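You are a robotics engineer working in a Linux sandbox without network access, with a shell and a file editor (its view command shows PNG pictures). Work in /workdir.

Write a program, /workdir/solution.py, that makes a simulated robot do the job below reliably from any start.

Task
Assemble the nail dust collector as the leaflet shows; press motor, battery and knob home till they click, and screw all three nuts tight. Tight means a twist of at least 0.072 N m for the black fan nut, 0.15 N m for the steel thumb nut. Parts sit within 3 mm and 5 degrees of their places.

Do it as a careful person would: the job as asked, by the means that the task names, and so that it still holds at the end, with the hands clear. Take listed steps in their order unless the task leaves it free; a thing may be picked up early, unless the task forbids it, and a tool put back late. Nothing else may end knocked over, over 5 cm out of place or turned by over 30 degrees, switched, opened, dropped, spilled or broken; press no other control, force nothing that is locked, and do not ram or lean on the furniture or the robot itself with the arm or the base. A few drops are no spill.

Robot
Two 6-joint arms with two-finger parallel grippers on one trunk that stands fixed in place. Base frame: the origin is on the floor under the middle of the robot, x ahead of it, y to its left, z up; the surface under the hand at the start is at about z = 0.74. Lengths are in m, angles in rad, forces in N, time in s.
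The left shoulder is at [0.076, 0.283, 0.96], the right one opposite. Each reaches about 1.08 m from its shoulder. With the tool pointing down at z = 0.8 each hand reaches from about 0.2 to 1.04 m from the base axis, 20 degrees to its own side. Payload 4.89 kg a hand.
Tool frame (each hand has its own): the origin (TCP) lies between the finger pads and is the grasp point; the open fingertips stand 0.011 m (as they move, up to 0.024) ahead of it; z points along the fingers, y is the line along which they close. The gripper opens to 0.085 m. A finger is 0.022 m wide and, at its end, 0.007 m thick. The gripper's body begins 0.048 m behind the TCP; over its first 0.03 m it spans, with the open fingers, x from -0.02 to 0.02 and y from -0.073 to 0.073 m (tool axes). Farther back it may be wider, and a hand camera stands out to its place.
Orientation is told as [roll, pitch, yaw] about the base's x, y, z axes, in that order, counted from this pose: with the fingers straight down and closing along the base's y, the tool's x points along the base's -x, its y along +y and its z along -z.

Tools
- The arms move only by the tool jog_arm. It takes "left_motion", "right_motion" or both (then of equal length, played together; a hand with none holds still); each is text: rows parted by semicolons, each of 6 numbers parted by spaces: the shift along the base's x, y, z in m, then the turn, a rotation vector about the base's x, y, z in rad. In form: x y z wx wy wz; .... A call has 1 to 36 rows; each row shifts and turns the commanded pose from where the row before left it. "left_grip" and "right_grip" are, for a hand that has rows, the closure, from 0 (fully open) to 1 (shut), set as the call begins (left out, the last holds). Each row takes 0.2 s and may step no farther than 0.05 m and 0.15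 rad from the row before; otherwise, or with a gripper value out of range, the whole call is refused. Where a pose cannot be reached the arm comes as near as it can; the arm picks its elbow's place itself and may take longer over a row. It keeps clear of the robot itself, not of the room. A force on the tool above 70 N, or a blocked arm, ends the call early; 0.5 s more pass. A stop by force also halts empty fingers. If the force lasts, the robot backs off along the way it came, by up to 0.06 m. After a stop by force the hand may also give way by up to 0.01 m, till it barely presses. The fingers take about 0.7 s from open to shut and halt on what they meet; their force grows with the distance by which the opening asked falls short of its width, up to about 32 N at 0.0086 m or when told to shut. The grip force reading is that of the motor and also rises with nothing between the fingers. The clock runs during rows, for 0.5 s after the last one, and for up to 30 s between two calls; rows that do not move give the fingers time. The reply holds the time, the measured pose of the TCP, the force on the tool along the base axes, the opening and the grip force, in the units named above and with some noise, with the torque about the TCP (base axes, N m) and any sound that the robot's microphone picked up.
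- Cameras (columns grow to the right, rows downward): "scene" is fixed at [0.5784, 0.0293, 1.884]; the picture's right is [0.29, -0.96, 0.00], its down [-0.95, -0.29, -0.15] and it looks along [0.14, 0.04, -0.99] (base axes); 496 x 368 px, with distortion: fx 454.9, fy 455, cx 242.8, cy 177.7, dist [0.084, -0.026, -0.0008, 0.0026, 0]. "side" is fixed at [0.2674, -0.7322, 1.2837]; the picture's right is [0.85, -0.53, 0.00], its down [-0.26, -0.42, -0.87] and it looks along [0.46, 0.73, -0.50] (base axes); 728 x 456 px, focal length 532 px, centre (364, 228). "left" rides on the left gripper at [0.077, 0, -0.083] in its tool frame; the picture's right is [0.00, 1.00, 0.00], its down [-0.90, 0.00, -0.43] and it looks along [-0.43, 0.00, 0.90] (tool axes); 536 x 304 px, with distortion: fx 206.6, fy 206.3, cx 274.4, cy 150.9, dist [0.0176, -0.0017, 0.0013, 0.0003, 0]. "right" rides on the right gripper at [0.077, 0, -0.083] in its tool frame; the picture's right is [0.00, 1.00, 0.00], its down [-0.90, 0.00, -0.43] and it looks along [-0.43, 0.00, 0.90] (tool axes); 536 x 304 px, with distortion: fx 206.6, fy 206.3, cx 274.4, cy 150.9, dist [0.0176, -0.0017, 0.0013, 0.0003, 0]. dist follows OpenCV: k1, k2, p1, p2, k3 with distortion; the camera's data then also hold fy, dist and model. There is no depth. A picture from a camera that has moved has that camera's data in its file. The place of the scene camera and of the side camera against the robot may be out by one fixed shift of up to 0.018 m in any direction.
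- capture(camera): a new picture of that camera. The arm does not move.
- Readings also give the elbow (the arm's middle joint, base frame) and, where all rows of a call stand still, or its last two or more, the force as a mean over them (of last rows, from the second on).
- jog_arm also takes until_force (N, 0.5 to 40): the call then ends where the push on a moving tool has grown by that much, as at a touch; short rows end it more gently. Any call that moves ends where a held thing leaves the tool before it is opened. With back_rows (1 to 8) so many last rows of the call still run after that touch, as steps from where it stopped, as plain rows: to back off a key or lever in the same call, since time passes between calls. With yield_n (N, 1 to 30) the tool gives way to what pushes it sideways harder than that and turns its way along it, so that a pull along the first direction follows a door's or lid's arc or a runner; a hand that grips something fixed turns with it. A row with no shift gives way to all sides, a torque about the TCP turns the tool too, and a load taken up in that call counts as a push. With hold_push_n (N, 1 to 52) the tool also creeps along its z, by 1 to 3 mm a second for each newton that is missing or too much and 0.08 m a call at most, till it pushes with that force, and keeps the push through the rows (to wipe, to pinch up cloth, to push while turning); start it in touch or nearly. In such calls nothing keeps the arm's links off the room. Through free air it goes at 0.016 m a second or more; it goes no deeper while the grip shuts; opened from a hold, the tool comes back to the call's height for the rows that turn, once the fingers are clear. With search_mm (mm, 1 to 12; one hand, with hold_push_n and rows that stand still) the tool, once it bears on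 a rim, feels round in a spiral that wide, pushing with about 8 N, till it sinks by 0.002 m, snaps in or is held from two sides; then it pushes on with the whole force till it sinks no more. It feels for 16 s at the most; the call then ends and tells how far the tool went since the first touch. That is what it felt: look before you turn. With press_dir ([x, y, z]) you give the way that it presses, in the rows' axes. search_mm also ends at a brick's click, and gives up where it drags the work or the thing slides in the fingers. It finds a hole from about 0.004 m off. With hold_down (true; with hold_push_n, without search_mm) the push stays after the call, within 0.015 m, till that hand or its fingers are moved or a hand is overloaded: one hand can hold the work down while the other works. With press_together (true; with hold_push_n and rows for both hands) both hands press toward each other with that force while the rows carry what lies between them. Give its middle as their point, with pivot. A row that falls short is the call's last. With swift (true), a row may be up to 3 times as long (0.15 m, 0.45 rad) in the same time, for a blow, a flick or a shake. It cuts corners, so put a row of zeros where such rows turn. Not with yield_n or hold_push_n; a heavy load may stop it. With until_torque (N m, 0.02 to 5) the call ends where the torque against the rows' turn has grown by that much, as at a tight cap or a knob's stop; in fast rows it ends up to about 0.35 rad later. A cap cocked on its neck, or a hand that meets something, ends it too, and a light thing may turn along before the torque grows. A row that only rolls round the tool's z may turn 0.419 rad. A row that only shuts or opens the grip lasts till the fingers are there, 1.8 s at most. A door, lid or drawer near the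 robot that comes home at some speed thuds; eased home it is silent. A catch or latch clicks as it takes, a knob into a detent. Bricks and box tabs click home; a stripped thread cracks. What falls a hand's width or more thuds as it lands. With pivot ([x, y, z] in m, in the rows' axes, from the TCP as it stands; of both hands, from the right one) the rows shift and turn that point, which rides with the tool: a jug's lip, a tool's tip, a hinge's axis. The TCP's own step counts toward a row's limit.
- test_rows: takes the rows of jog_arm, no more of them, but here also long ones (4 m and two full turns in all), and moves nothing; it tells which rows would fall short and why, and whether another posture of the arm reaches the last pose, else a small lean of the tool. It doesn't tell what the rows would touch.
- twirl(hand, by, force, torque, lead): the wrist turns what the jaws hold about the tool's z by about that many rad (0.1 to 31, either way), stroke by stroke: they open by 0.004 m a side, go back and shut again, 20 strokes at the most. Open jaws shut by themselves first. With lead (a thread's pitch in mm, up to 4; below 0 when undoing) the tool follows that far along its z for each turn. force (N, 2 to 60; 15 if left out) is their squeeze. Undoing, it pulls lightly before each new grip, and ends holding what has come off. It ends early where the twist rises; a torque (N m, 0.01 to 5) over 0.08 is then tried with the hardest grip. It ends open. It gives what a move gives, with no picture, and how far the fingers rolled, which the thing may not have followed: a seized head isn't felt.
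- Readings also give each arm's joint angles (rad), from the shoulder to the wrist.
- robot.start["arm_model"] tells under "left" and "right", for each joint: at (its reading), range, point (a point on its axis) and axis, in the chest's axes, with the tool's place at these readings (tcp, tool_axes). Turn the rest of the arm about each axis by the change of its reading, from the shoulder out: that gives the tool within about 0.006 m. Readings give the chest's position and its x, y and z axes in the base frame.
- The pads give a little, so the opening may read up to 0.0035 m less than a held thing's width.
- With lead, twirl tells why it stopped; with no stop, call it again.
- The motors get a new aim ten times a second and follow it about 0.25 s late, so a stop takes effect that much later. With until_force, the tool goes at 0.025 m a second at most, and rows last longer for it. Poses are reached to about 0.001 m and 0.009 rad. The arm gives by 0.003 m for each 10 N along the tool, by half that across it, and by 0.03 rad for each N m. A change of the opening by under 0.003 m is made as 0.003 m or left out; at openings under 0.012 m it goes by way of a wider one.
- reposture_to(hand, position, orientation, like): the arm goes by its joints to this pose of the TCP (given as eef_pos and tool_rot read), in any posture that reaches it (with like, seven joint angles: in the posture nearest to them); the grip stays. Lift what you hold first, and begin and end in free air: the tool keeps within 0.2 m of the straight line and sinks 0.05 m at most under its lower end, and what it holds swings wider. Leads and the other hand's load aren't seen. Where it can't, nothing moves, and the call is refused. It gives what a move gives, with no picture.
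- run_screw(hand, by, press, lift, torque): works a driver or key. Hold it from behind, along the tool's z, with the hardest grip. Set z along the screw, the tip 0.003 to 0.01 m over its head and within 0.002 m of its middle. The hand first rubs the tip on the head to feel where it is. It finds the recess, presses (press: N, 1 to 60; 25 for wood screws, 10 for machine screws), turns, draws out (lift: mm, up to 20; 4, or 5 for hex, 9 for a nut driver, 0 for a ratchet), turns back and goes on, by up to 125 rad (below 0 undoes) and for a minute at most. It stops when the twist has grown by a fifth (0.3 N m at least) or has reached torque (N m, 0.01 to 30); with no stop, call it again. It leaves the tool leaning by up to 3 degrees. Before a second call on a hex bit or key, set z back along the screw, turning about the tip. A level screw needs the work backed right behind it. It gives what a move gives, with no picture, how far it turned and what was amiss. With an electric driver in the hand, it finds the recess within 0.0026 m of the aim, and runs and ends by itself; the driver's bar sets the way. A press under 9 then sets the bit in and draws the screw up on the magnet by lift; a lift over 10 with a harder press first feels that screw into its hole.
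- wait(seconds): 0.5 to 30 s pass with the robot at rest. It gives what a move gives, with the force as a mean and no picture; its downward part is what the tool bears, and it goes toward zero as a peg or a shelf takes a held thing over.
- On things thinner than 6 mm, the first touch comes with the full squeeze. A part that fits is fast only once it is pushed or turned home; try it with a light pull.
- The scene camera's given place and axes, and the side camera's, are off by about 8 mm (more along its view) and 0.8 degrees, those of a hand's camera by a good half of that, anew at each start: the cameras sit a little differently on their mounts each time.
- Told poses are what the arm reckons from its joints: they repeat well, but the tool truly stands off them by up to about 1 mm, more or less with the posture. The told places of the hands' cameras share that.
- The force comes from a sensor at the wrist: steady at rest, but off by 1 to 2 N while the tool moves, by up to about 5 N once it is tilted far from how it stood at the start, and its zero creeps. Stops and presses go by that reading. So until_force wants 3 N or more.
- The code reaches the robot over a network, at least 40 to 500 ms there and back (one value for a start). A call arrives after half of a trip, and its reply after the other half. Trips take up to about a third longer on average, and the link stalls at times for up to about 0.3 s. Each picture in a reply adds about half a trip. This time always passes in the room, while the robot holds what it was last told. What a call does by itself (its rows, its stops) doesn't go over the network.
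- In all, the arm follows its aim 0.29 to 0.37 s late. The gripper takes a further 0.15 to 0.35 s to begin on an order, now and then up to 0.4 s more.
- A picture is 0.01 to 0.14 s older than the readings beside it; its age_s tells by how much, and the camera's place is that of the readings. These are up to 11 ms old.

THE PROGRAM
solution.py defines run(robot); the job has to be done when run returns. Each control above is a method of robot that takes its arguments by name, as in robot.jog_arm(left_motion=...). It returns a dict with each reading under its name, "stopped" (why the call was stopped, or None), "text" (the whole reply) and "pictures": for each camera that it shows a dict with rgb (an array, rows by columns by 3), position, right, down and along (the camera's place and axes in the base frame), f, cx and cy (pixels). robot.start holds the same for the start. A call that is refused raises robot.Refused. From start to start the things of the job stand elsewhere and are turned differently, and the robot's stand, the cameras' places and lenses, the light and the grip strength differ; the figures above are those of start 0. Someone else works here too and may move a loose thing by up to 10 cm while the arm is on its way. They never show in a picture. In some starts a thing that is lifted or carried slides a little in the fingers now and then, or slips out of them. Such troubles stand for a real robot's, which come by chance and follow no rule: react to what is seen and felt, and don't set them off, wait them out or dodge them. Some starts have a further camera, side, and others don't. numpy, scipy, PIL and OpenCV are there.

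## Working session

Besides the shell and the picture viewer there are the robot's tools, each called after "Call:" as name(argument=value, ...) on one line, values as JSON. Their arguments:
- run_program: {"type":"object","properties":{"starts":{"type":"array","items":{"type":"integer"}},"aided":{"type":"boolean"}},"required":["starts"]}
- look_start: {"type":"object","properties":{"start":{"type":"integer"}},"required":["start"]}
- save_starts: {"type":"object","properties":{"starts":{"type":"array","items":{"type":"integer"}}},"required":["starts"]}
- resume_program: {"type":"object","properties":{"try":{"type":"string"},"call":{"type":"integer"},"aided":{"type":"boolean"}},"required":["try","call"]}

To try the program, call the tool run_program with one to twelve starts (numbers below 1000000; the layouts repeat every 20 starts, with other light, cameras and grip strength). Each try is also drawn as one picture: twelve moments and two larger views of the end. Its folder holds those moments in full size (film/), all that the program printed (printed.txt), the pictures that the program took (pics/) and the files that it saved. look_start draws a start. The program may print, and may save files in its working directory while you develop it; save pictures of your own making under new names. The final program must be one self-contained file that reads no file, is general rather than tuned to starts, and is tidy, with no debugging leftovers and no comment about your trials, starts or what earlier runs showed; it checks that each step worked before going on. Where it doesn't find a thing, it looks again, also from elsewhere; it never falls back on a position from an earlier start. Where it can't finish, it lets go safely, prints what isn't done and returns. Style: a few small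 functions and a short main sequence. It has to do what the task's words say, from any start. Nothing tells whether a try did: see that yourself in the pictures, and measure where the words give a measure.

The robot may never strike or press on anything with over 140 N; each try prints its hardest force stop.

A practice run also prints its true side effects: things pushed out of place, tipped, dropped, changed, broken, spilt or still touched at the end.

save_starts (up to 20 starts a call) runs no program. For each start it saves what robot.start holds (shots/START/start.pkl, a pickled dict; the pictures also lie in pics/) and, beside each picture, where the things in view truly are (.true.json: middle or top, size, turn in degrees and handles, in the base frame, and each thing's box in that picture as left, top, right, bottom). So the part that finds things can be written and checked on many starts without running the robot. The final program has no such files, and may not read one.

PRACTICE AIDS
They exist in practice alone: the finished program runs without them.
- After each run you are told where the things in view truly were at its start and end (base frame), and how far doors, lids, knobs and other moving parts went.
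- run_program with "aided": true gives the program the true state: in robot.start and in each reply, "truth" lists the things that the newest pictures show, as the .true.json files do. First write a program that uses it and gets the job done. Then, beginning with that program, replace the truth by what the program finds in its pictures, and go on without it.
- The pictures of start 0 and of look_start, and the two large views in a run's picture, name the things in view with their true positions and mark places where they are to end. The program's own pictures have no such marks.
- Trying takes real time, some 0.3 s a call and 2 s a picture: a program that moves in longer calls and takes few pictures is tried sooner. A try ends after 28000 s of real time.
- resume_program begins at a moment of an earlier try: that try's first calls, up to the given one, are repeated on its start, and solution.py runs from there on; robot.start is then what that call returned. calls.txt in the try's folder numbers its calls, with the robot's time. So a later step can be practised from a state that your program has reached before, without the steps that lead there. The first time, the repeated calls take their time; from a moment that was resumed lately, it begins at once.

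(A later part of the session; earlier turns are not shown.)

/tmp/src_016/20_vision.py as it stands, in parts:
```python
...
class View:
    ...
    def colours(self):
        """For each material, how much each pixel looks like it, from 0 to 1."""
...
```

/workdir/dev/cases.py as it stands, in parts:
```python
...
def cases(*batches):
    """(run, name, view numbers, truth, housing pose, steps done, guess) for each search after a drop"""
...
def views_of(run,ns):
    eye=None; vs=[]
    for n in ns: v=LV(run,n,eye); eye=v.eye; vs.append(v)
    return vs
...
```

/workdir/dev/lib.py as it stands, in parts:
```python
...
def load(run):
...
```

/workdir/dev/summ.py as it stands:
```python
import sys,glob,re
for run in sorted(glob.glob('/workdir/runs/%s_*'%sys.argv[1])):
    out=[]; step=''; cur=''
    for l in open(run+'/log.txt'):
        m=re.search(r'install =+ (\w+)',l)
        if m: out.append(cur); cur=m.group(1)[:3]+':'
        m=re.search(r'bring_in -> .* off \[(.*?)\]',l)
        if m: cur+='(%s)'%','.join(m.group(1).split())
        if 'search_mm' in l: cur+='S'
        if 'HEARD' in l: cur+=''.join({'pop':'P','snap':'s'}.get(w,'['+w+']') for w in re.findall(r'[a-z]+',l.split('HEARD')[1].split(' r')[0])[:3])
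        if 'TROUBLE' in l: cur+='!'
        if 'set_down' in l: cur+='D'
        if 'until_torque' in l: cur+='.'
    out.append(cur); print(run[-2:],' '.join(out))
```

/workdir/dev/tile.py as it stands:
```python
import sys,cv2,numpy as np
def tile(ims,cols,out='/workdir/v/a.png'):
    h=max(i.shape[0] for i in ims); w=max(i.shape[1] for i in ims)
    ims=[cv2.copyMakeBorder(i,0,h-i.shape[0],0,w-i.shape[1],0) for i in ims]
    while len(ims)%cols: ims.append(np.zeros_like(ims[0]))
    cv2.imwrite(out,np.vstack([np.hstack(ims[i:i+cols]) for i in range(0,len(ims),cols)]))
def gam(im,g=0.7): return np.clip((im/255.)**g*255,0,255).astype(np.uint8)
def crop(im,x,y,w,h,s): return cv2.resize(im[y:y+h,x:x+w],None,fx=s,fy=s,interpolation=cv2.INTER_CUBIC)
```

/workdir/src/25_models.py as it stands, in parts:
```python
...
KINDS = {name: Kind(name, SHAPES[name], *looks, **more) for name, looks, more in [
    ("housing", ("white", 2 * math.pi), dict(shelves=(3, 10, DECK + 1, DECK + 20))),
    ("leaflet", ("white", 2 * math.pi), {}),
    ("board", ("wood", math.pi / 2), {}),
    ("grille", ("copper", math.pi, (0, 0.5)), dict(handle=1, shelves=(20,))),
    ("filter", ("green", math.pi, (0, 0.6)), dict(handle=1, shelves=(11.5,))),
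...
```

```bash
cd /workdir; grep -n "refit_housing\|calibrate\|find_housing\|=====" runs/018_start68/log.txt | cut -c1-150 | awk 'NR<200' | sed 's/ cpu[0-9]*//' | awk '{print}' | head -75; python3 dev/summ.py 018
```

```text
1:8@10 find_housing -> housing [623.8 -19.4 740. ] y-87.0 t0.0 s0.79 v2
2:21@32 calibrate -> True [625.7 -11.6 740. ] y-87.2 t0.0 m0.67 mount [4.6 0.  2.2] [-2.9  6.9  3.3] v8
3:48@69 calibrate -> True [625.2 -13.1 740. ] y-87.4 t0.0 m0.64 mount [-1.  -0.   1.4] [-6.8 -8.4 -2.8] v20
19:63@86 install =========== motor
27:91@148 refit_housing -> True [625.1 -13.  740. ] y-87.4 t0.0 ['0.60', '0.67'] v33
34:112@201 refit_housing -> True [625.5 -12.8 740. ] y-87.5 t0.0 ['0.48', '0.49', '0.54'] v38
38:122@219 refit_housing -> True [625.2 -12.8 740. ] y-87.4 t0.0 ['0.60', '0.68'] v40
40:122@219 install =========== impeller
47:143@251 refit_housing -> True [625.3 -12.8 740. ] y-87.4 t0.0 ['0.58', '0.62', '0.69'] v45
50:152@269 refit_housing -> True [624.9 -13.1 740. ] y-87.4 t0.0 ['0.61', '0.69'] v47
52:152@269 install =========== fan_nut
59:173@300 refit_housing -> True [624.9 -13.  740. ] y-87.4 t0.0 ['0.42', '0.64', '0.75'] v52
74:249@438 refit_housing -> True [624.1 -13.5 740. ] y-87.1 t0.0 ['0.64', '0.76'] v54
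76:249@438 install =========== filter
85:279@486 refit_housing -> True [624.3 -13.3 740. ] y-87.1 t0.0 ['0.56', '0.53'] v61
87:279@486 install =========== grille
88:284@496 refit_housing -> True [624.9 -12.1 740. ] y-86.9 t0.0 ['0.65', '0.80'] v63
97:314@548 refit_housing -> True [625.4 -12.3 740. ] y-87.2 t0.0 ['0.50', '0.37'] v70
99:314@548 install =========== thumb_nut
106:334@579 refit_housing -> True [625.2 -12.2 740. ] y-87.1 t0.0 ['0.53', '0.51', '0.59'] v75
120:407@728 refit_housing -> True [627.4 -10.2 740. ] y-85.2 t0.0 ['0.31', '0.38'] v77
122:407@728 install =========== thumb_nut
130:432@768 refit_housing -> True [627.4 -10.2 740. ] y-85.2 t0.0 ['0.28', '0.39'] v83
138:463@832 refit_housing -> True [626.8 -11.4 740. ] y-85.4 t0.0 ['0.29', '0.34'] v95
151:518@935 refit_housing -> True [627.6 -10.2 740. ] y-85.2 t0.0 ['0.30', '0.39'] v121
156:536@970 refit_housing -> True [627.4 -10.3 740. ] y-85.3 t0.0 ['0.29', '0.40'] v127
163:552@1001 refit_housing -> True [627.4 -10.3 740. ] y-85.2 t0.0 ['0.27', '0.30', '0.40'] v132
170:568@1034 refit_housing -> True [627.3 -10.  740. ] y-85.2 t0.0 ['0.27', '0.38'] v134
199:687@1228 refit_housing -> True [627.3 -10.1 740. ] y-85.2 t0.0 ['0.28', '0.27', '0.37'] v173
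207:703@1271 refit_housing -> True [627.5 -10.2 740. ] y-85.2 t0.0 ['0.28', '0.40'] v175
230:773@1385 refit_housing -> True [627.4 -10.2 740. ] y-85.3 t0.0 ['0.28', '0.29', '0.39'] v188
238:789@1430 refit_housing -> True [627.4 -10.2 740. ] y-85.1 t0.0 ['0.27', '0.40'] v190
261:859@1545 refit_housing -> True [627.5 -10.3 740. ] y-85.1 t0.0 ['0.28', '0.27', '0.39'] v203
269:875@1587 refit_housing -> True [627.2 -10.3 740. ] y-85.2 t0.0 ['0.29', '0.40'] v205
292:945@1702 refit_housing -> True [627.3 -10.1 740. ] y-85.2 t0.0 ['0.25', '0.29', '0.39'] v218
296:952@1727 refit_housing -> True [627.4 -10.  740. ] y-85.6 t0.0 ['0.32'] v219
304:969@1770 refit_housing -> True [626.9 -11.3 740. ] y-85.4 t0.0 ['0.29', '0.36'] v221
313:999@1823 refit_housing -> True [627.3  -9.9 740. ] y-85.2 t0.0 ['0.28', '0.40'] v227
324:1045@1901 refit_housing -> False [627.3  -9.9 740. ] y-85.2 t0.0 ['0.16', '0.12'] v239
325:1051@1908 find_housing -> housing [616.8 -12.  740. ] y-85.5 t0.0 s0.66 v242
326:1055@1918 refit_housing -> True [617.8 -12.  740. ] y-85.7 t0.0 ['0.47', '0.56'] v244
333:1075@1949 refit_housing -> True [617.6 -12.2 740. ] y-85.6 t0.0 ['0.60', '0.48', '0.53'] v249
346:1145@2079 refit_housing -> True [617.6 -12.  740. ] y-85.6 t0.0 ['0.45', '0.56'] v251
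348:1145@2079 install =========== battery
349:1150@2089 refit_housing -> True [618.2 -10.9 740. ] y-85.3 t0.0 ['0.49', '0.58'] v253
356:1171@2122 refit_housing -> True [618.2 -10.9 740. ] y-85.4 t0.0 ['0.42', '0.49', '0.59'] v258
361:1182@2143 refit_housing -> True [618.3 -10.7 740. ] y-85.4 t0.0 ['0.43', '0.59'] v260
363:1182@2143 install =========== pad
370:1203@2189 refit_housing -> True [618.7 -10.7 740. ] y-85.3 t0.0 ['0.39', '0.43', '0.63'] v265
373:1212@2202 refit_housing -> True [618.  -10.8 740. ] y-85.4 t0.0 ['0.44', '0.52'] v267
375:1212@2202 install =========== knob
376:1217@2213 refit_housing -> True [617.7 -12.2 740. ] y-85.6 t0.0 ['0.48', '0.58'] v269
383:1238@2246 refit_housing -> True [618.1 -12.1 740. ] y-85.6 t0.0 ['0.41', '0.47', '0.58'] v274
387:1248@2264 refit_housing -> True [617.7 -12.3 740. ] y-85.5 t0.0 ['0.50', '0.56'] v276
63  mot:(0.3,-0.1,1.6)s imp:!(0.,-0.2,-0.4) fan:(-0.2,-0.,4.4)......... fil:(0.3,-0.2,-0.3) gri:(0.3,0.1,-0.3) thu:(0.3,0.1,6.4)......... thu:(0.7,-0.2,4.)......... bat:(0.8,0.6,9.7)s pad:(0.2,0.4,-0.4) kno:DSs(0.2,-0.3,-0.4)
64  mot:(0.2,0.,1.5)s imp:S(-0.4,0.9,-0.5) fan:S(-0.2,0.9,4.3)......... fil:!(0.3,0.1,-0.6) gri:(0.1,0.,-0.1) thu:(-0.6,0.6,4.6)......... thu:S(0.1,0.7,4.5)......... bat:S(0.6,1.7,9.6)s pad:(-0.1,0.7,0.5) kno:S(0.6,0.3,1.2)s
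65  mot:!(-0.1,0.1,1.5)s imp:(0.1,-0.3,-0.3) fan:SP[the][left](0.4,-0.8,4.3).........s fil:(0.1,0.2,-0.3) gri:(0.3,-0.,0.2) thu:!(-0.2,0.1,5.)......... thu:D(-0.2,-0.3,4.8)......... bat:D(-0.7,0.2,7.1)s pad:(0.,0.2,1.2) kno:Ss(-0.2,0.1,0.1)
66  mot:(0.1,-0.1,1.7)s imp:(0.,-0.1,-0.6) fan:S(-1.5,1.,4.4)......... fil:(0.5,0.2,-0.2) gri:(-0.4,-0.1,0.2) thu:!(-0.7,0.2,5.6)......... thu:!S(1.4,0.4,4.5)......... bat:(0.7,0.7,10.2)s pad:(-0.1,0.2,1.) kno:(0.9,0.3,1.2)s
67  mot:D!(-0.3,0.1,2.4)s imp:(0.,0.1,-0.4) fan:SP(-1.5,-1.5,5.2).........s fil:!(0.1,0.2,-0.3) gri:(0.2,-0.1,-0.1) thu:S(-1.4,0.2,4.7)......... thu:D(0.4,0.6,4.8)......... bat:S(0.2,1.1,11.5)s pad:(-0.1,0.7,0.8) kno:(0.4,-0.2,1.4)s
68  mot:[thud]!(-0.5,-0.2,0.9)s imp:(0.2,0.1,-0.5) fan:(-0.4,0.4,4.4).P.s....... fil:(0.1,-0.2,-0.3) gri:(0.6,-0.2,0.5) thu:S(-6.,1.7,4.4)......... thu:!!!(0.9,-0.2,-2.1)!DDS(5.,-2.6,0.)!DDDS(5.1,-2.3,0.2)!DDDS(4.7,-1.4,0.)!DDDSS(4.6,-3.6,-0.1)!DDD(0.3,0.2,5.)......... bat:(0.6,0.6,10.4)s pad:(0.4,0.4,0.1) kno:(0.2,-0.2,1.4)s
69  mot:(0.,0.3,1.9)s imp:!(0.4,-0.,-0.5) fan:D(-0.3,0.5,4.3)...P.s..... fil:D(0.1,0.4,0.1) gri:(0.1,-0.3,-0.) thu:(-0.4,0.6,4.5)......... thu:D(-0.,0.7,4.5)......... bat:(0.6,0.9,9.9)s pad:(0.1,0.7,-0.1) kno:(-0.1,0.1,1.3)s
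70  mot:(0.4,-0.2,1.5)s imp:(-0.,-0.3,-0.8) fan:(-0.1,0.3,4.1)..P.s...... fil:(0.5,-0.3,-0.6) gri:(-0.3,-0.2,-0.3) thu:!(-0.8,-0.1,5.1)......... thu:(-0.4,0.,4.8)......... bat:(0.3,-0.,10.5)s pad:(-0.1,0.,1.3) kno:S(-0.3,-0.9,1.1)s
71  mot:(0.2,-0.,1.4)s imp:S(-1.5,-0.6,1.6) fan:SP(-2.2,0.3,5.4).........s fil:(0.5,-0.2,-0.1) gri:(-0.1,0.2,0.3) thu:(-0.5,-0.2,4.7)......... thu:D(-0.1,0.3,5.2)......... bat:(0.9,0.8,10.6)s pad:(-0.2,0.,0.2) kno:!(-0.,-0.3,1.3)s
72  mot:(-0.2,-0.,1.4)s imp:(0.4,0.4,-0.3) fan:(-0.6,0.6,3.9)....P.s.... fil:(0.5,0.3,0.) gri:(0.2,0.6,-0.) thu:D(0.1,0.1,4.8)......... thu:(0.,0.5,5.1)......... bat:(0.3,0.5,10.5)s pad:(0.4,0.4,0.3) kno:(0.4,0.1,1.4)s
73  mot:(-0.1,0.3,1.8)s imp:(-0.1,-0.1,-0.5) fan:(-0.2,0.2,4.2)...P.sP.s.... fil:(0.3,-0.,-0.3) gri:(0.2,0.2,-0.2) thu:(-0.5,-0.1,4.4)......... thu:(0.1,0.4,4.1)......... bat:(0.5,0.1,9.7)s pad:(1.,0.2,0.1) kno:Ss(0.2,0.3,-0.1)
74  mot:(0.4,0.3,1.4)s imp:(0.7,-0.1,-0.4) fan:(-0.2,0.3,4.1)...P.s..... fil:(0.5,0.2,-0.1) gri:(-0.2,-0.1,0.1) thu:(-0.2,-0.1,4.6)......... thu:!(0.7,0.2,4.7)......... bat:(0.3,0.5,10.5)s pad:(0.6,-0.2,0.) kno:!D(0.6,0.1,0.9)s
```

```bash
cd /workdir; ./stp 018_start68 6 | head -60; cat dev/lib.py
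```

```text
314@548 install =========== thumb_nut
324@562 search -> thumb_nut [ 492.4 -305.7 748. ] y-1.2 t0.0 s0.62 v73
324@562 inspect -> right thumb_nut [ 492.4 -305.7 748. ] y-1.2 t0.0 s0.62 v73
324@562 best_grasp -> price 6 sq 1 wall 823 str 332 [ 492.4 -305.7 774.3] head -0.02 tilt 0.00 w24 o40 room {'board': 3.9} v73
329@570 r feel{6} [ 492.4 -305.7 774.1] yaw -0.02 F [0.6 0. 1.3] T [-1. 7. 1.] w 39.6 ff 0 
331@572 take -> w 24.0 held [ 0.1 0. -26.2] y0.0 t0.0 v74
334@579 check_load v75 was 0.48 slid 0.54 dz 0.4 free 0.63 d [-0.9 1. -0.8] t3.0
334@579 refit_housing -> True [625.2 -12.2 740. ] y-87.1 t0.0 ['0.53', '0.51', '0.59'] v75
337@584 r feel{5} [550.1 26.6 864.8] yaw 2.35 F [-0.1 -0.2 0.7] T [ 2. -2. 0.] w 24.0 ff 36 r8 touch
338@601 r {push 5, 'search_mm': 4} [544.2 27.7 860.6] yaw 2.34 F [-7.2 -1.3 5.2] T [-7. 16. -1.] w 24.0 ff 36 the right tool went since the first touch: [-0.0053, 0.0015, -0.0005]
338@601 bring_in -> goal [550.2 26. 856.2] off [-6. 1.7 4.4] v75
340@605 r roll [544.4 26.7 859.5] yaw -2.35 F [-7.7 -5.7 10.9] T [ 1. 23. 2.] w 23.6 ff 36 
346@618 r roll [544.3 27.1 855.9] yaw -2.35 F [-4.2 -2.1 7.6] T [-6. 13. 2.] w 23.6 ff 36 
352@631 r roll [543.6 26.3 856. ] yaw -2.35 F [ 2. -0.4 5.5] T [ 9. 11. 2.] w 23.6 ff 36 
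358@644 r roll [542.5 25.4 857.9] yaw -2.35 F [ 0. -4.4 8. ] T [ 2. 19. 0.] w 23.6 ff 36 
364@656 r roll [542.3 25. 856.5] yaw -2.35 F [-1.2 -3.7 8.1] T [-2. 8. 2.] w 23.6 ff 35 
370@669 r roll [542.7 25.2 857. ] yaw -2.35 F [3.1 0.8 4.9] T [-9. 0. 2.] w 23.6 ff 36 
376@683 r roll [541.9 24.8 857.3] yaw -2.35 F [-1.2 -2.9 8.4] T [-2. 6. 1.] w 23.6 ff 36 
382@696 r roll [542.1 25.2 857.2] yaw -2.35 F [-1.1 -0.9 7.5] T [-3. 6. 3.] w 23.6 ff 36 
388@706 r roll [542.1 24.6 857.1] yaw 2.12 F [0.8 0.1 0.3] T [ -5. 7. -16.] w 23.6 ff 36 r3 torque
401@720 tighten -> True zero -0.005 [18, 25, 28, 20, 24] v75
407@728 refit_housing -> True [627.4 -10.2 740. ] y-85.2 t0.0 ['0.31', '0.38'] v77
407@728 in_place -> [-0.2 -1.2 0. ] y-2.9 t3.3 m0.23 v77
import glob,pickle,sys
for _f in sorted(glob.glob('/workdir/src/[0-2]*.py')): exec(compile(open(_f).read(),_f,'exec'))
from tile import *
class E:
    def __init__(s,x=np.zeros(6)): s.mount=Pose(x[:3].copy(),turn(x[3:6])); s.casts=[]
    @property
    def white(s): return np.median(s.casts[:9],axis=0)
def draw(v,shape,pose,s=4,half=None,col=(0,0,255)):
    idx=shape.visible(pose.inverse()(v.pose.p)); px=v.project(pose(shape.points[idx]))
    allp=v.project(pose(shape.corners)); c=(allp.min(0)+allp.max(0))/2
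    if half is None: half=int((allp.max(0)-allp.min(0)).max()/2+8)
    x0,y0=(c-half).astype(int); 
    Mx=np.float32([[s,0,-x0*s],[0,s,-y0*s]]); im=cv2.warpAffine(gam(v.rgb[:,:,::-1]),Mx,(int(2*half*s),)*2,flags=cv2.INTER_CUBIC)
    for p in px: cv2.circle(im,tuple((((p-[x0,y0])*s)*16).astype(int).tolist()),12,col,-1,cv2.LINE_AA,4)
    return im
def drawn(v,shape,pose,size=330):
    allp=v.project(pose(shape.corners)); half=min(200,int((allp.max(0)-allp.min(0)).max()/2+8))
    return cv2.resize(draw(v,shape,pose,size/2/half,half),(size,size))
for _f in sorted(glob.glob('/workdir/src/[3-9]*.py')): exec(compile(open(_f).read(),_f,'exec'))
np.set_printoptions(suppress=True,precision=1,linewidth=170)
def fmt(p): return '%s y%.1f t%.1f'%(p.p*1e3,np.degrees(p.yaw),np.degrees(p.tilt))
def LV(run,n,eye=None):
    d=pickle.load(open(f'/workdir/runs/{run}/view{n:03d}.pkl','rb')); p,R=d['told']
    if eye is None: eye=E(); eye.mount=Pose(*d['mount'])
    v=View(dict(rgb=d['rgb'],position=p,right=R[:,0],down=R[:,1],along=R[:,2],f=d['f'][0],fy=d['f'][1],cx=d['centre'][0],cy=d['centre'][1],dist=d['dist']),eye); v.opening=d['opening']
    v.tool=v.told@CAMERA.inverse(); v.side=d['side']; v.n=n
    for solid in finger_solids(v.opening): cv2.fillConvexPoly(v.free,cv2.convexHull(v.project(v.tool(solid)).astype(np.int32)),0)
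    v.free[-len(v.free)//9:]=0
    v.free=cv2.erode(v.free,np.ones((5,5),np.uint8),borderValue=0)
    if 'white' in d: eye.casts=[d['white']]
    elif not eye.casts:
        eye.casts=[None]; cs=[]
        for k in range(40):
            if len(cs)<9 and os.path.exists(f'/workdir/runs/{run}/view{k:03d}.pkl'):
                u=LV(run,k,eye)
                if u.side==v.side: cs.append(u.cast())
        eye.casts=cs
    v.truth=d.get('truth')
    return v
def ortho(v,pose,z,w,h,s):
    Xg,Yg=np.meshgrid((np.arange(w)-w/2)*s,(h/2-np.arange(h))*s)
    return v.sample(v.rgb[:,:,::-1].copy(),v.project(pose(np.stack([Xg,Yg,0*Xg+z],-1).reshape(-1,3))).reshape(h,w,2))
import os
NAMES={'fan motor':'motor','fan impeller':'impeller','black fan nut':'fan_nut','pleated filter':'filter','copper grille':'grille','steel thumb nut':'thumb_nut','battery pack':'battery','wrist pad':'pad','speed knob':'knob','dust collector housing':'housing','dust collector leaflet':'leaflet','left dust collector parts board':'board','right dust collector parts board':'board'}
SURVEYS=sorted([os.path.basename(p) for p in glob.glob('/workdir/runs/01[03]_*')],key=lambda s:int(s.split('start')[1]))
def load(run):
    eyes={'left':E(),'right':E()}; vs=[]; T={}
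    for f in sorted(glob.glob(f'/workdir/runs/{run}/view*.pkl')):
        d=pickle.load(open(f,'rb')); v=LV(run,int(f[-7:-4]),eyes[d['side']]); v.tag=d.get('tag'); vs.append(v)
        for t in d.get('truth') or []:
            if t['name'] in NAMES:
                l=T.setdefault(NAMES[t['name']],[])
                if not any(np.linalg.norm(np.array(u['centre'])-t['centre'])<.005 for u in l): l.append(t)
    return vs,T,eyes
def tpose(t): return upright(*t['centre'][:2],t['foot_top_z'][0],np.radians(t['yaw']))
def calib(vs,T,eyes):
    for side,e in eyes.items():
        fit([v for v in vs if v.side==side and v.tag=='cal'],HOUSING,tpose(T['housing'][0]),[.01,.01,.0005,.002,.002,.1],reaches=(14,12,10,8,6,4,3,2,2,2),eye=e)
def loaded(run):
    vs,T,eyes=load(run)
    for k,(p,R) in pickle.load(open(f'/workdir/runs/{run}/mounts.pkl','rb')).items(): eyes[k].mount=Pose(p,R)
    return vs,T,eyes
def lpose(t): return upright(*t['centre'][:2],.74,np.radians(t['yaw']))@upright(0,-.0965,0)
```

```bash
cd /workdir; cat dev/slips.py; python3 dev/slips.py 2>&1 | tail -40; grep -h -B1 -A3 "slipped out" runs/018_*/log.txt | grep -v "^--" | sed 's/; the commanded pose is now the measured one//; s/  */ /g' | cut -c1-150 | grep -v refit
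```

```text
import sys,glob,re,collections,numpy as np
for run in sorted(sum([glob.glob('/workdir/runs/%s_*'%a) for a in sys.argv[1:]],[])):
    L=open(run+'/log.txt').read().split('\n')
    for i,l in enumerate(L):
        m=re.search(r"(\d+)@(\d+) +[lr] \{'until_force': 6\} \[(.*?)\]",l)
        if m: p0=np.array(m.group(3).split(),float)
        m=re.search(r"(\d+)@(\d+) take",l)
        if m: c0,t0=int(m.group(1)),int(m.group(2))
        m=re.search(r"(\d+)@(\d+) TROUBLE the (\w+) slipped out(?: \w+ \[(.*?)\])?",l)
        if m:
            q=re.search(r"\} \[(.*?)\].*?(HEARD \w+)? ?(r\d+)? ?(the held)?",L[i-1]); p=np.array(q.group(1).split(),float) if q else p0
            nxt=next((x for x in L[i:] if 'inspect ->' in x),'')
            print(run[-11:],m.group(3),'calls',int(m.group(1))-c0,'dt',int(m.group(2))-t0,'moved',(p-p0).round(0),'=> ',nxt.split('->')[-1][:70])
244@419 l {} [690.2 224.2 803. ] yaw -0.48 F [-0.3 -0.3 0.7] T [ 3. -6. 0.] w 0.0 ff 19 r9 the held thing left the tool
245@421 TROUBLE the filter slipped out filter [688.6 223.2 766.6] y62.6 t2.8 s0.00
262@446 search -> filter [702.1 250.3 748. ] y58.0 t0.0 s0.90 v57 cpu3
262@446 inspect -> left filter [702.1 250.3 748. ] y58.0 t0.0 s0.90 v57 cpu3
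82@146 l {} [634.2 357.6 800.4] yaw 0.18 F [ 0.1 0.2 -1.3] T [-4. 4. 0.] w 4.8 ff 26 r5 the held thing left the tool
83@148 TROUBLE the motor slipped out motor [635.1 357.6 769.3] y-169.4 t0.3 s0.00
100@173 search -> motor [638.4 357.5 748. ] y8.6 t0.0 s0.58 v36 cpu2
100@173 inspect -> left motor [638.4 357.5 748. ] y8.6 t0.0 s0.58 v36 cpu2
331@591 r {} [ 325.1 -249.5 781.2] yaw 0.00 F [ 0.7 -0.1 0.5] T [ 2. 11. 2.] w 0.0 ff 22 r5 the held thing left the tool
332@593 TROUBLE the thumb_nut slipped out thumb_nut [ 325.2 -249.4 754.8] y0.2 t0.4 s0.00
349@616 search -> thumb_nut [ 365.9 -244.7 740. ] y0.9 t0.0 s0.68 v79 cpu0
359@630 search -> thumb_nut [ 365.9 -244.5 740. ] y-1.3 t0.0 s0.66 v82 cpu0
304@554 r {} [ 514.5 -119.1 868.5] yaw 1.03 F [-1. -1.1 0.5] T [ 15. -15. 0.] w 0.0 ff 22 r11 the held thing left the tool
305@556 TROUBLE the thumb_nut slipped out thumb_nut [ 514.6 -118.9 842.3] y59.2 t0.2 s0.00
321@580 search -> thumb_nut [ 505.7 -138.7 740. ] y-160.0 t0.0 s0.70 v73 cpu0
321@580 inspect -> right thumb_nut [ 505.7 -138.7 740. ] y-160.0 t0.0 s0.70 v73 cpu0
82@165 l {} [503. 285.6 797. ] yaw 0.96 F [-0.3 0. -0.1] T [ 0. -2. 1.] w 11.5 ff 2 r8 the held thing left the tool
83@167 TROUBLE the motor slipped out motor [502.3 283.5 766.4] y54.9 t10.2 s0.00
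100@195 search -> motor [518. 336.9 748. ] y-120.9 t0.0 s0.63 v36 cpu1
110@211 search -> motor [517.9 336.7 748. ] y57.0 t0.0 s0.59 v39 cpu2
276@533 l {} [660.5 276.5 811.7] yaw 0.77 F [0.3 0.3 0.6] T [-4. 4. 0.] w 0.0 ff 18 r10 the held thing left the tool
277@535 TROUBLE the filter slipped out filter [658. 277. 775.3] y134.1 t4.0 s0.00
294@563 search -> filter [673.1 319.7 748. ] y140.1 t0.0 s0.78 v66 cpu3
304@581 search -> filter [673.1 319.8 748. ] y140.1 t0.0 s0.79 v69 cpu0
83@137 l {} [623.7 28.9 818.9] yaw 0.04 F [-0.2 0. 0.4] T [-1. -5. 1.] w 6.0 ff 2 HEARD thud r5 the held thing left the tool
84@139 TROUBLE the motor slipped out motor [623.5 28.8 788.1] y92.3 t0.3 s0.00
101@162 search -> motor [623.4 28.8 748. ] y93.2 t0.0 s0.62 v36 cpu23
101@162 inspect -> left motor [623.4 28.8 748. ] y93.2 t0.0 s0.62 v36 cpu23
426@760 r {} [ 582.8 -121.9 884.3] yaw 0.89 F [ 0.1 -0.2 0.5] T [4. 0. 1.] w 0.0 ff 25 r16 the held thing left the tool
427@762 TROUBLE the thumb_nut slipped out thumb_nut [ 582.7 -122.3 857.9] y111.0 t0.1 s0.00
438@778 search -> thumb_nut [543.6 40.5 816.2] y-101.2 t31.8 s0.52 v86 cpu3
444@790 search -> thumb_nut [542.5 40.2 816.7] y-102.2 t29.9 s0.18 v89 cpu3
304@536 r {} [ 549.1 -193.2 834.6] yaw 0.47 F [ 0.3 -1.4 -0.1] T [19. 4. 0.] w 0.0 ff 26 r5 the held thing left the tool
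305@538 TROUBLE the thumb_nut slipped out thumb_nut [ 549.2 -193.1 809.1] y27.2 t0.4 s0.00
322@562 search -> thumb_nut [ 549.7 -219.2 748. ] y169.5 t0.0 s0.72 v73 cpu0
322@562 inspect -> right thumb_nut [ 549.7 -219.2 748. ] y169.5 t0.0 s0.72 v73 cpu0
411@751 r {} [ 538.9 -257. 788.4] yaw 0.49 F [ 0.1 -0.6 -0.1] T [8. 1. 1.] w 0.0 ff 20 r6 the held thing left the tool
412@753 TROUBLE the thumb_nut slipped out thumb_nut [ 538.1 -257.2 762.6] y28.0 t0.0 s0.00
429@780 search -> thumb_nut [ 507. -322.2 740. ] y-0.3 t0.0 s0.56 v80 cpu1
439@796 search -> thumb_nut [ 506.6 -321.8 740. ] y0.5 t0.0 s0.63 v83 cpu0
623@1137 l {} [507.8 159.8 791.3] yaw 0.00 F [0. 0. 0.7] T [ 2. -1. 3.] w 0.0 ff 24 r21 the held thing left the tool
624@1139 TROUBLE the knob slipped out knob [507.6 159.6 762.7] y-0.0 t0.4 s0.00
641@1165 search -> knob [496.1 200.6 752.7] y-117.3 t89.0 s0.56 v112 cpu0
651@1180 search -> knob [496. 200.7 752.8] y-114.9 t89.8 s0.62 v115 cpu0
```

```bash
cd /workdir; cat dev/cases.py /tmp/g.py /tmp/o.py; cat dev/dsum.py; cat dev/tile.py 2>/dev/null | head -30; cat py
```

```text
from lib import *
import re
def cases(*batches):
    """(run, name, view numbers, truth, housing pose, steps done, guess) for each search after a drop"""
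    out=[]
    for run in sorted(sum([glob.glob('/workdir/runs/%s_*'%a) for a in batches],[])):
        txt=open(run+'/log.txt').read(); parts=re.split(r'(?=\n\d+@\d+ install =====)',txt)[1:]
        for i,p in enumerate(parts):
            m=re.search(r'TROUBLE the (\w+) was dropped \w+ \[(.*?)\] y(\S+)',p)
            if not m: continue
            name=m.group(1); guess=upright(*np.array(m.group(2).split(),float)*MM,np.radians(float(m.group(3))))
            vs=[int(x) for x in re.findall(r'search -> .* v(\d+) cpu',p[m.end():])][:2]
            if not vs:
                r=re.findall(r'refit_housing -> .* v(\d+) cpu',p[m.end():]); vs=[int(r[0])+3] if r and os.path.exists(run+'/view%03d.pkl'%(int(r[0])+3)) else []
            for k,n in enumerate(vs):
                if k and 'TROUBLE' in p[m.end():].split(' v%d cpu'%n)[0] or k and 'take ->' in p[m.end():].split(' v%d cpu'%n)[0]: break
                T=[t for j in range(n-2,n+1) for t in pickle.load(open(run+'/view%03d.pkl'%j,'rb'))['truth']]
                c=[t for t in T if NAMES.get(t['name'])==name]; H=[t for t in T if NAMES.get(t['name'])=='housing']
                if not c or not H: continue
                c=min(c,key=lambda t:np.linalg.norm(t['centre'][:2]-guess.p[:2]))
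                done=[s for j,s in enumerate(STEPS[:i]) if 'FAILED' not in parts[j]]
                out.append((os.path.basename(run),name,[n-2,n-1,n],c,tpose(H[-1]),done,guess))
    return out
def views_of(run,ns):
    eye=None; vs=[]
    for n in ns: v=LV(run,n,eye); eye=v.eye; vs.append(v)
    return vs
if __name__=='__main__':
    C=cases(*sys.argv[1:]); pickle.dump([(r,n,ns,c,(H.p,H.R),[STEPS.index(s) for s in d],(g.p,g.R)) for r,n,ns,c,H,d,g in C],open('/tmp/cases.pkl','wb')); print(len(C))
    ims=[]; seen=set()
    for run,name,ns,c,H,done,g in C:
        h=H.inverse()(c['centre'])
        if (run,name) in seen or not(abs(h[0])<.165 and abs(h[1])<.12) or (c['tilt']<3 and c['centre'][2]<.772 and abs(h[0])>.112): continue
        seen.add((run,name)); v=views_of(run,ns)[2]; px=v.project(np.array([c['centre']]))[0].astype(int); half=110 if KINDS[name].shape.radius>.04 else 55
        im=cv2.copyMakeBorder(gam(v.rgb[:,:,::-1]),300,300,300,300,0); im=cv2.resize(im[px[1]+300-half:px[1]+300+half,px[0]+300-half:px[0]+300+half],(240,240),interpolation=cv2.INTER_CUBIC)
        cv2.putText(im,'%s %s t%d'%(run[-2:],name,c['tilt']),(3,14),0,.5,(0,0,255),1); ims.append((name,im))
    tile([i for _,i in sorted(ims,key=lambda x:x[0])],6)
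# grasp planning on survey results for some layouts
from lib import *
import time
class R: pass
def bench_for(T):
    r=R(); r.start=pickle.load(open('/workdir/shots/0/start.pkl','rb'))
    b=Bench(r); b.housing=Thing(KINDS['housing'],tpose(T['housing'][0]))
    b.leaflet=Thing(KINDS['leaflet'],lpose(T['leaflet'][0])); b.boards=[Thing(KINDS['board'],tpose(t)) for t in T['board']]
    b.wall=round((np.mean([t['centre'][1] for t in T['board']])+.01)/.05)*.05-.01+.602
    return b
if __name__=='__main__':
  for run in SURVEYS[int(sys.argv[1])::2]:
    vs,T,eyes=loaded(run); b=bench_for(T)
    sv=[v for v in vs if v.tool.p[2]>1.0 and v.tag!='cal']
    b.take_stock(sv); pickle.dump([(t.kind.name,t.pose.p,t.pose.R,t.score) for t in b.loose],open(f'/tmp/stock_{run}.pkl','wb'))
    out=[]; worst=0
    for s in STEPS:
        ts=[t for t in b.loose if t.kind is s.kind]
        if not ts: out.append(s.name+' MISSING'); continue
        t=ts[0]; goal=tool_over(b.seat(s),s); there=Pose(t.middle,DOWN)
        h=min(b.hands,key=lambda hand: hand.stretch(there)+0.2*(hand.stretch(goal)>REACH)+(hand.stretch(there)>REACH-0.04))
        t0=time.process_time(); g=best_grasp(b,h,s,t); worst=max(worst,time.process_time()-t0); tool=g.tool; wr=(b.wall-h.leftmost(tool))*1e3
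        room=min(x.clearance(tool(hand_points(g.opening))) for x in b.fixtures+b.loose if x is not t)*1e3
        tl=np.arccos(min(1,-tool.R[2,2]))
        if not g.square or g.price>20 or wr<25 or h.stretch(tool)>.79 or room<2: out.append('%s/%s t%.0f sq%d p%.0f wall%.0f str%.0f/%.0f tilt%.2f room%.1f'%(s.name,h.side[0],np.degrees(t.pose.tilt),g.square,g.price,min(wr,99),h.stretch(tool)*1e3,h.stretch(goal)*1e3,tl,room))
        b.loose.remove(t)
    print(int(run[-2:])%20,'cpu%.1f'%worst,' | '.join(out),flush=True)
from lib import *
import time
sys.path.insert(0,'/tmp')
from g import bench_for
def truth_of(run,upto):
    T={}
    for n in range(upto+1):
        d=pickle.load(open(f'/workdir/runs/{run}/view{n:03d}.pkl','rb'))
        for t in d.get('truth') or []:
            if t['name'] in NAMES:
                k=NAMES[t['name']]; l=T.setdefault(k,[])
                if k in('board','thumb_nut'):
                    if not any(np.linalg.norm(np.array(u['centre'])-t['centre'])<.005 for u in l): l.append(t)
                else: T[k]=[t]
    return T
def case(run,ns,name,guess,done=0,score=0):
    T=truth_of(run,ns[-1]); b=bench_for(T)
    for s in STEPS[:done]: b.record(s)
    eye=None; vs=[]
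    for n in ns:
        v=LV(run,n,eye); eye=v.eye; vs.append(v)
    step=next(s for s in STEPS if s.name==name)
    t0=time.process_time(); r=b.search(vs,Thing(step.kind,upright(*guess,0.85),score))
    print(run,ns,name,fmt(r.pose),'s%.2f'%r.score,'cpu%.1f'%(time.process_time()-t0),'true',[(t['centre'],t.get('tilt')) for t in T[name]])
    h=next(h for h in b.hands if h.side==vs[0].side)
    b.loose=[r]; t0=time.process_time()
    try:
        g=best_grasp(b,h,step,r); print('   grasp p%.0f sq%d'%(g.price,g.square),g.tool.p*1e3,'head %.2f tilt %.2f'%(heading(g.tool.R),np.arccos(min(1,-g.tool.R[2,2]))),'w%.0f o%.0f'%(g.width*1e3,g.opening*1e3),'room %.1f'%(b.housing.clearance(g.tool(hand_points(g.opening)))*1e3),'cpu%.1f'%(time.process_time()-t0))
    except Trouble as e: print('   ',e)
    return [drawn(v,step.kind.shape,r.pose) for v in vs]
if __name__=='__main__':
    ims=[]
    ims+=case('015_start47',[32,33,34],'motor',(0.552,0.473))
    ims+=case('015_start57',[80,81,82],'fan_nut',(0.805,0.152),2)
    ims+=case('015_start62',[135,136,137],'thumb_nut',(0.443,-0.159),5)
    cv2.imwrite('/workdir/v/a.png',np.vstack([np.hstack(ims[i:i+3]) for i in range(0,len(ims),3)]))
from lib import *
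import re
for run in sorted(sum([glob.glob('/workdir/runs/%s_*'%a) for a in sys.argv[1:]],[])):
    txt=open(run+'/log.txt').read(); parts=re.split(r'(?=\n\d+@\d+ install =====)',txt)[1:]
    for i,p in enumerate(parts):
        m=re.search(r'(\d+)@(\d+) DROP (\w+) (\S+) over \[(.*?)\]',p)
        if not m: continue
        name=m.group(3); after=p[m.end():]; vs=[int(x) for x in re.findall(r' v(\d+) cpu',after)]
        tr=None; H=None
        for n in range(vs[0]-1,vs[0]+6) if vs else ():
            f=run+'/view%03d.pkl'%n
            if not os.path.exists(f): break
            d=pickle.load(open(f,'rb'))
            H=next((tpose(t) for t in d['truth'] if NAMES.get(t['name'])=='housing'),H)
            c=[t for t in d['truth'] if NAMES.get(t['name'])==name]
            if c and H and tr is None:
                over=H(np.array(m.group(5).split(),float)*MM); c=min(c,key=lambda t:np.linalg.norm(t['centre'][:2]-over[:2])); tr='%s t%d v%d'%((H.inverse()(c['centre'])*1e3).round(),c['tilt'],n)
        end=int(re.findall(r'\d+@(\d+) ',p)[-1])
        res='FAILED' if 'FAILED' in p else 'ok' if 'in_place ->' in p else 'cut'
        print(run[-2:],'%-9s'%name,'over',np.array(m.group(5).split(),float).round(),'->',tr,res,end-int(m.group(2)),'D'*after.count('set_down'),'!'*(after.count('TROUBLE')-1))
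import sys,cv2,numpy as np
def tile(ims,cols,out='/workdir/v/a.png'):
    h=max(i.shape[0] for i in ims); w=max(i.shape[1] for i in ims)
    ims=[cv2.copyMakeBorder(i,0,h-i.shape[0],0,w-i.shape[1],0) for i in ims]
    while len(ims)%cols: ims.append(np.zeros_like(ims[0]))
    cv2.imwrite(out,np.vstack([np.hstack(ims[i:i+cols]) for i in range(0,len(ims),cols)]))
def gam(im,g=0.7): return np.clip((im/255.)**g*255,0,255).astype(np.uint8)
def crop(im,x,y,w,h,s): return cv2.resize(im[y:y+h,x:x+w],None,fx=s,fy=s,interpolation=cv2.INTER_CUBIC)
#!/bin/bash
PYTHONPATH=$PYTHONPATH:/workdir/dev:/workdir exec python3 "$@"
```

```bash
cd /workdir; export OMP_NUM_THREADS=1 OPENBLAS_NUM_THREADS=1; cp -r src /tmp/src_018; ./py dev/dsum.py 017 | sort -k2,2 -s
```

```text
24 battery   over [163. -34. 116.] -> [158. -37.  28.] t12 v252 ok 136 D 
20 fan_nut   over [-182.  -48.   22.] -> [-200.  -55.   15.] t0 v114 ok 102  
21 fan_nut   over [-56.  -4. 113.] -> [-73. -11.  35.] t0 v58 FAILED 415  !!!!
22 fan_nut   over [-168.   -6.   63.] -> [-182.   -5.   15.] t0 v69 ok 135  
24 fan_nut   over [-43.   0. 113.] -> [-90.   1.  17.] t90 v137 FAILED 406 D !!!!
26 fan_nut   over [-82. -11. 112.] -> [-87. -47.  14.] t0 v58 FAILED 417  !!!!!
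30 fan_nut   over [-62.  -4. 113.] -> [-41.  -1.  17.] t90 v143 FAILED 401 DDDDDDD !!!
31 fan_nut   over [-130.    0.  113.] -> [-134.    1.    7.] t0 v64 ok 213 D !
34 fan_nut   over [-62.  -1. 113.] -> [-87.  39.  14.] t180 v67 FAILED 414  !!!!
39 fan_nut   over [-60.  -4. 113.] -> [-90. -22.  23.] t67 v58 cut 34  
20 filter    over [-42.  -0. 114.] -> [-39.  -1.  89.] t12 v128 FAILED 406 DD !!!!
21 filter    over [-210.   14.   27.] -> [-237.   18.   20.] t0 v127 ok 76  
22 filter    over [-135.   11.  114.] -> [-166.   18.   50.] t32 v82 ok 166 D 
24 filter    over [-91.  26. 115.] -> [-145.   35.   63.] t33 v188 ok 202 D 
26 filter    over [-43.   0. 114.] -> [-58.   1.  78.] t5 v118 ok 77  
30 filter    over [-177.   21.  114.] -> [-192.   40.   20.] t0 v186 FAILED 417 DDD !!!
31 filter    over [-116.   19.  114.] -> [-155.   11.   54.] t36 v91 ok 174 D 
33 filter    over [-39. -16. 114.] -> [-43. -16.  82.] t37 v148 cut 8  
34 filter    over [-129.  -11.  116.] -> [-175.   14.   20.] t0 v133 ok 83  
20 grille    over [ -7.  12. 114.] -> [15. 22. 98.] t7 v161 FAILED 395  !
21 grille    over [ 42.  33. 114.] -> [70. 55. 81.] t14 v142 cut 8  
22 grille    over [ 28.  18. 114.] -> [138.  76.  62.] t24 v104 cut 20  
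24 grille    over [ 91.  27. 114.] -> [160.  40.  58.] t25 v210 ok 143  
26 grille    over [  8.  14. 114.] -> [33. 25. 96.] t6 v133 cut 9  
30 grille    over [ -3.   9. 114.] -> [22. 13. 87.] t0 v218 FAILED 407 DD !!
31 grille    over [-41.   1. 114.] -> [-12.   5. 108.] t19 v113 cut 14  
34 grille    over [169.  40. 114.] -> [194.  45.  59.] t19 v151 cut 9  
20 impeller  over [-60.  -1. 115.] -> [-67.  -8.  62.] t31 v45 FAILED 414  !
21 impeller  over [-152.    2.  114.] -> [-168.   -2.   20.] t8 v45 ok 60  
22 impeller  over [-182.   48.   95.] -> [-183.   51.   20.] t8 v56 ok 63  
23 impeller  over [-80.   7. 114.] -> [-61.   5.  49.] t124 v62 cut 78  
24 impeller  over [-121.   41.  115.] -> [-149.   36.   60.] t68 v54 FAILED 423  !
26 impeller  over [-167.   43.  114.] -> [-189.   48.   21.] t0 v45 ok 63  
30 impeller  over [-181.  -82.   97.] -> [-176.  -90.   21.] t0 v93 FAILED 404 DD !!!!
31 impeller  over [-150.   62.  115.] -> [-165.   70.   19.] t7 v45 ok 119  !
33 impeller  over [-60.   3. 114.] -> [-67.  -3.  62.] t32 v56 ok 157 D 
34 impeller  over [-164.   50.  115.] -> [-183.   61.   21.] t0 v45 ok 111  !
39 impeller  over [-174.   18.  115.] -> [-179.   18.   21.] t0 v45 ok 58  
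24 knob      over [ -27. -156.   37.] -> [ -70. -160.    8.] t0 v288 ok 90  
20 motor     over [-141.  -65.  114.] -> [-165.  -81.   30.] t0 v32 ok 62  
21 motor     over [-179.  -63.   70.] -> [-194.  -68.   30.] t0 v32 ok 67  
22 motor     over [-42.  -0. 114.] -> [-62. -28.  33.] t11 v32 ok 168 D 
23 motor     over [-128.  -27.  114.] -> [-141.  -24.   22.] t0 v32 ok 111 D 
24 motor     over [-165.  -18.   98.] -> [-180.  -23.   30.] t0 v32 ok 107  !
26 motor     over [-184.  -28.   64.] -> [-201.  -32.   30.] t0 v32 ok 69  
30 motor     over [-183.  -33.   70.] -> [-131.  -17.   13.] t121 v32 FAILED 412  !!!!!!
31 motor     over [-270.  -27.   38.] -> [-289.  -28.   30.] t0 v32 ok 68  
33 motor     over [-207.  -52.   48.] -> [-241.  -57.   37.] t34 v32 ok 153 D 
34 motor     over [-138.  -14.  114.] -> [-158.  -15.   30.] t0 v32 ok 62  
36 motor     over [-154.  -40.  114.] -> [-133.    3.   13.] t121 v32 cut 249 D 
39 motor     over [-148.  -47.  114.] -> [-168.  -56.   30.] t0 v32 ok 60  
24 pad       over [244.  28.  22.] -> [256.  24.  22.] t0 v273 ok 78  
20 thumb_nut over [160. -51.  60.] -> [178. -50.  14.] t0 v225 ok 81  
20 thumb_nut over [ -5.  64. 118.] -> [ 17.  60. 112.] t5 v238 FAILED 407  !
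24 thumb_nut over [ 248. -195.   28.] -> [ 277. -199.    7.] t0 v226 ok 76  
24 thumb_nut over [ 65.  -7. 117.] -> [ 79. -21.  77.] t0 v239 ok 68  
```

```bash
cd /workdir; export OMP_NUM_THREADS=1 OPENBLAS_NUM_THREADS=1; cat > /tmp/m.py <<'E'
from lib import *
from cases import views_of
C=pickle.load(open('/tmp/cases.pkl','rb'))
rows=[]; seen=set()
want=[tuple(a.split(':')) for a in sys.argv[1:]]
for run,name,ns,c,H,done,g in C:
    if (run[-2:],name) not in want or (run,name) in seen: continue
    seen.add((run,name)); vs=views_of(run,ns); r=[]
    for v in vs:
        im=gam(v.rgb[:,:,::-1]).copy(); m=((v.colours[KINDS[name].colour]>.5)&(v.free>0)).astype(np.uint8)
        cs,_=cv2.findContours(m,cv2.RETR_LIST,cv2.CHAIN_APPROX_NONE); cv2.drawContours(im,cs,-1,(255,0,255),1)
        cv2.putText(im,'%s %s t%d'%(run[-2:],name,c['tilt']),(3,14),0,.5,(0,0,255),1); r.append(im)
    rows+=r
tile(rows,3)
print(C[0][3])
E
./py /tmp/m.py 20:grille 22:grille 31:grille 20:impeller 24:impeller
```

```text
{'name': 'fan motor', 'centre': [0.691, 0.214, 0.77], 'size': [0.038, 0.038, 0.045], 'yaw': 6.0, 'tilt': 0, 'foot_top_z': [0.748, 0.793]}
```

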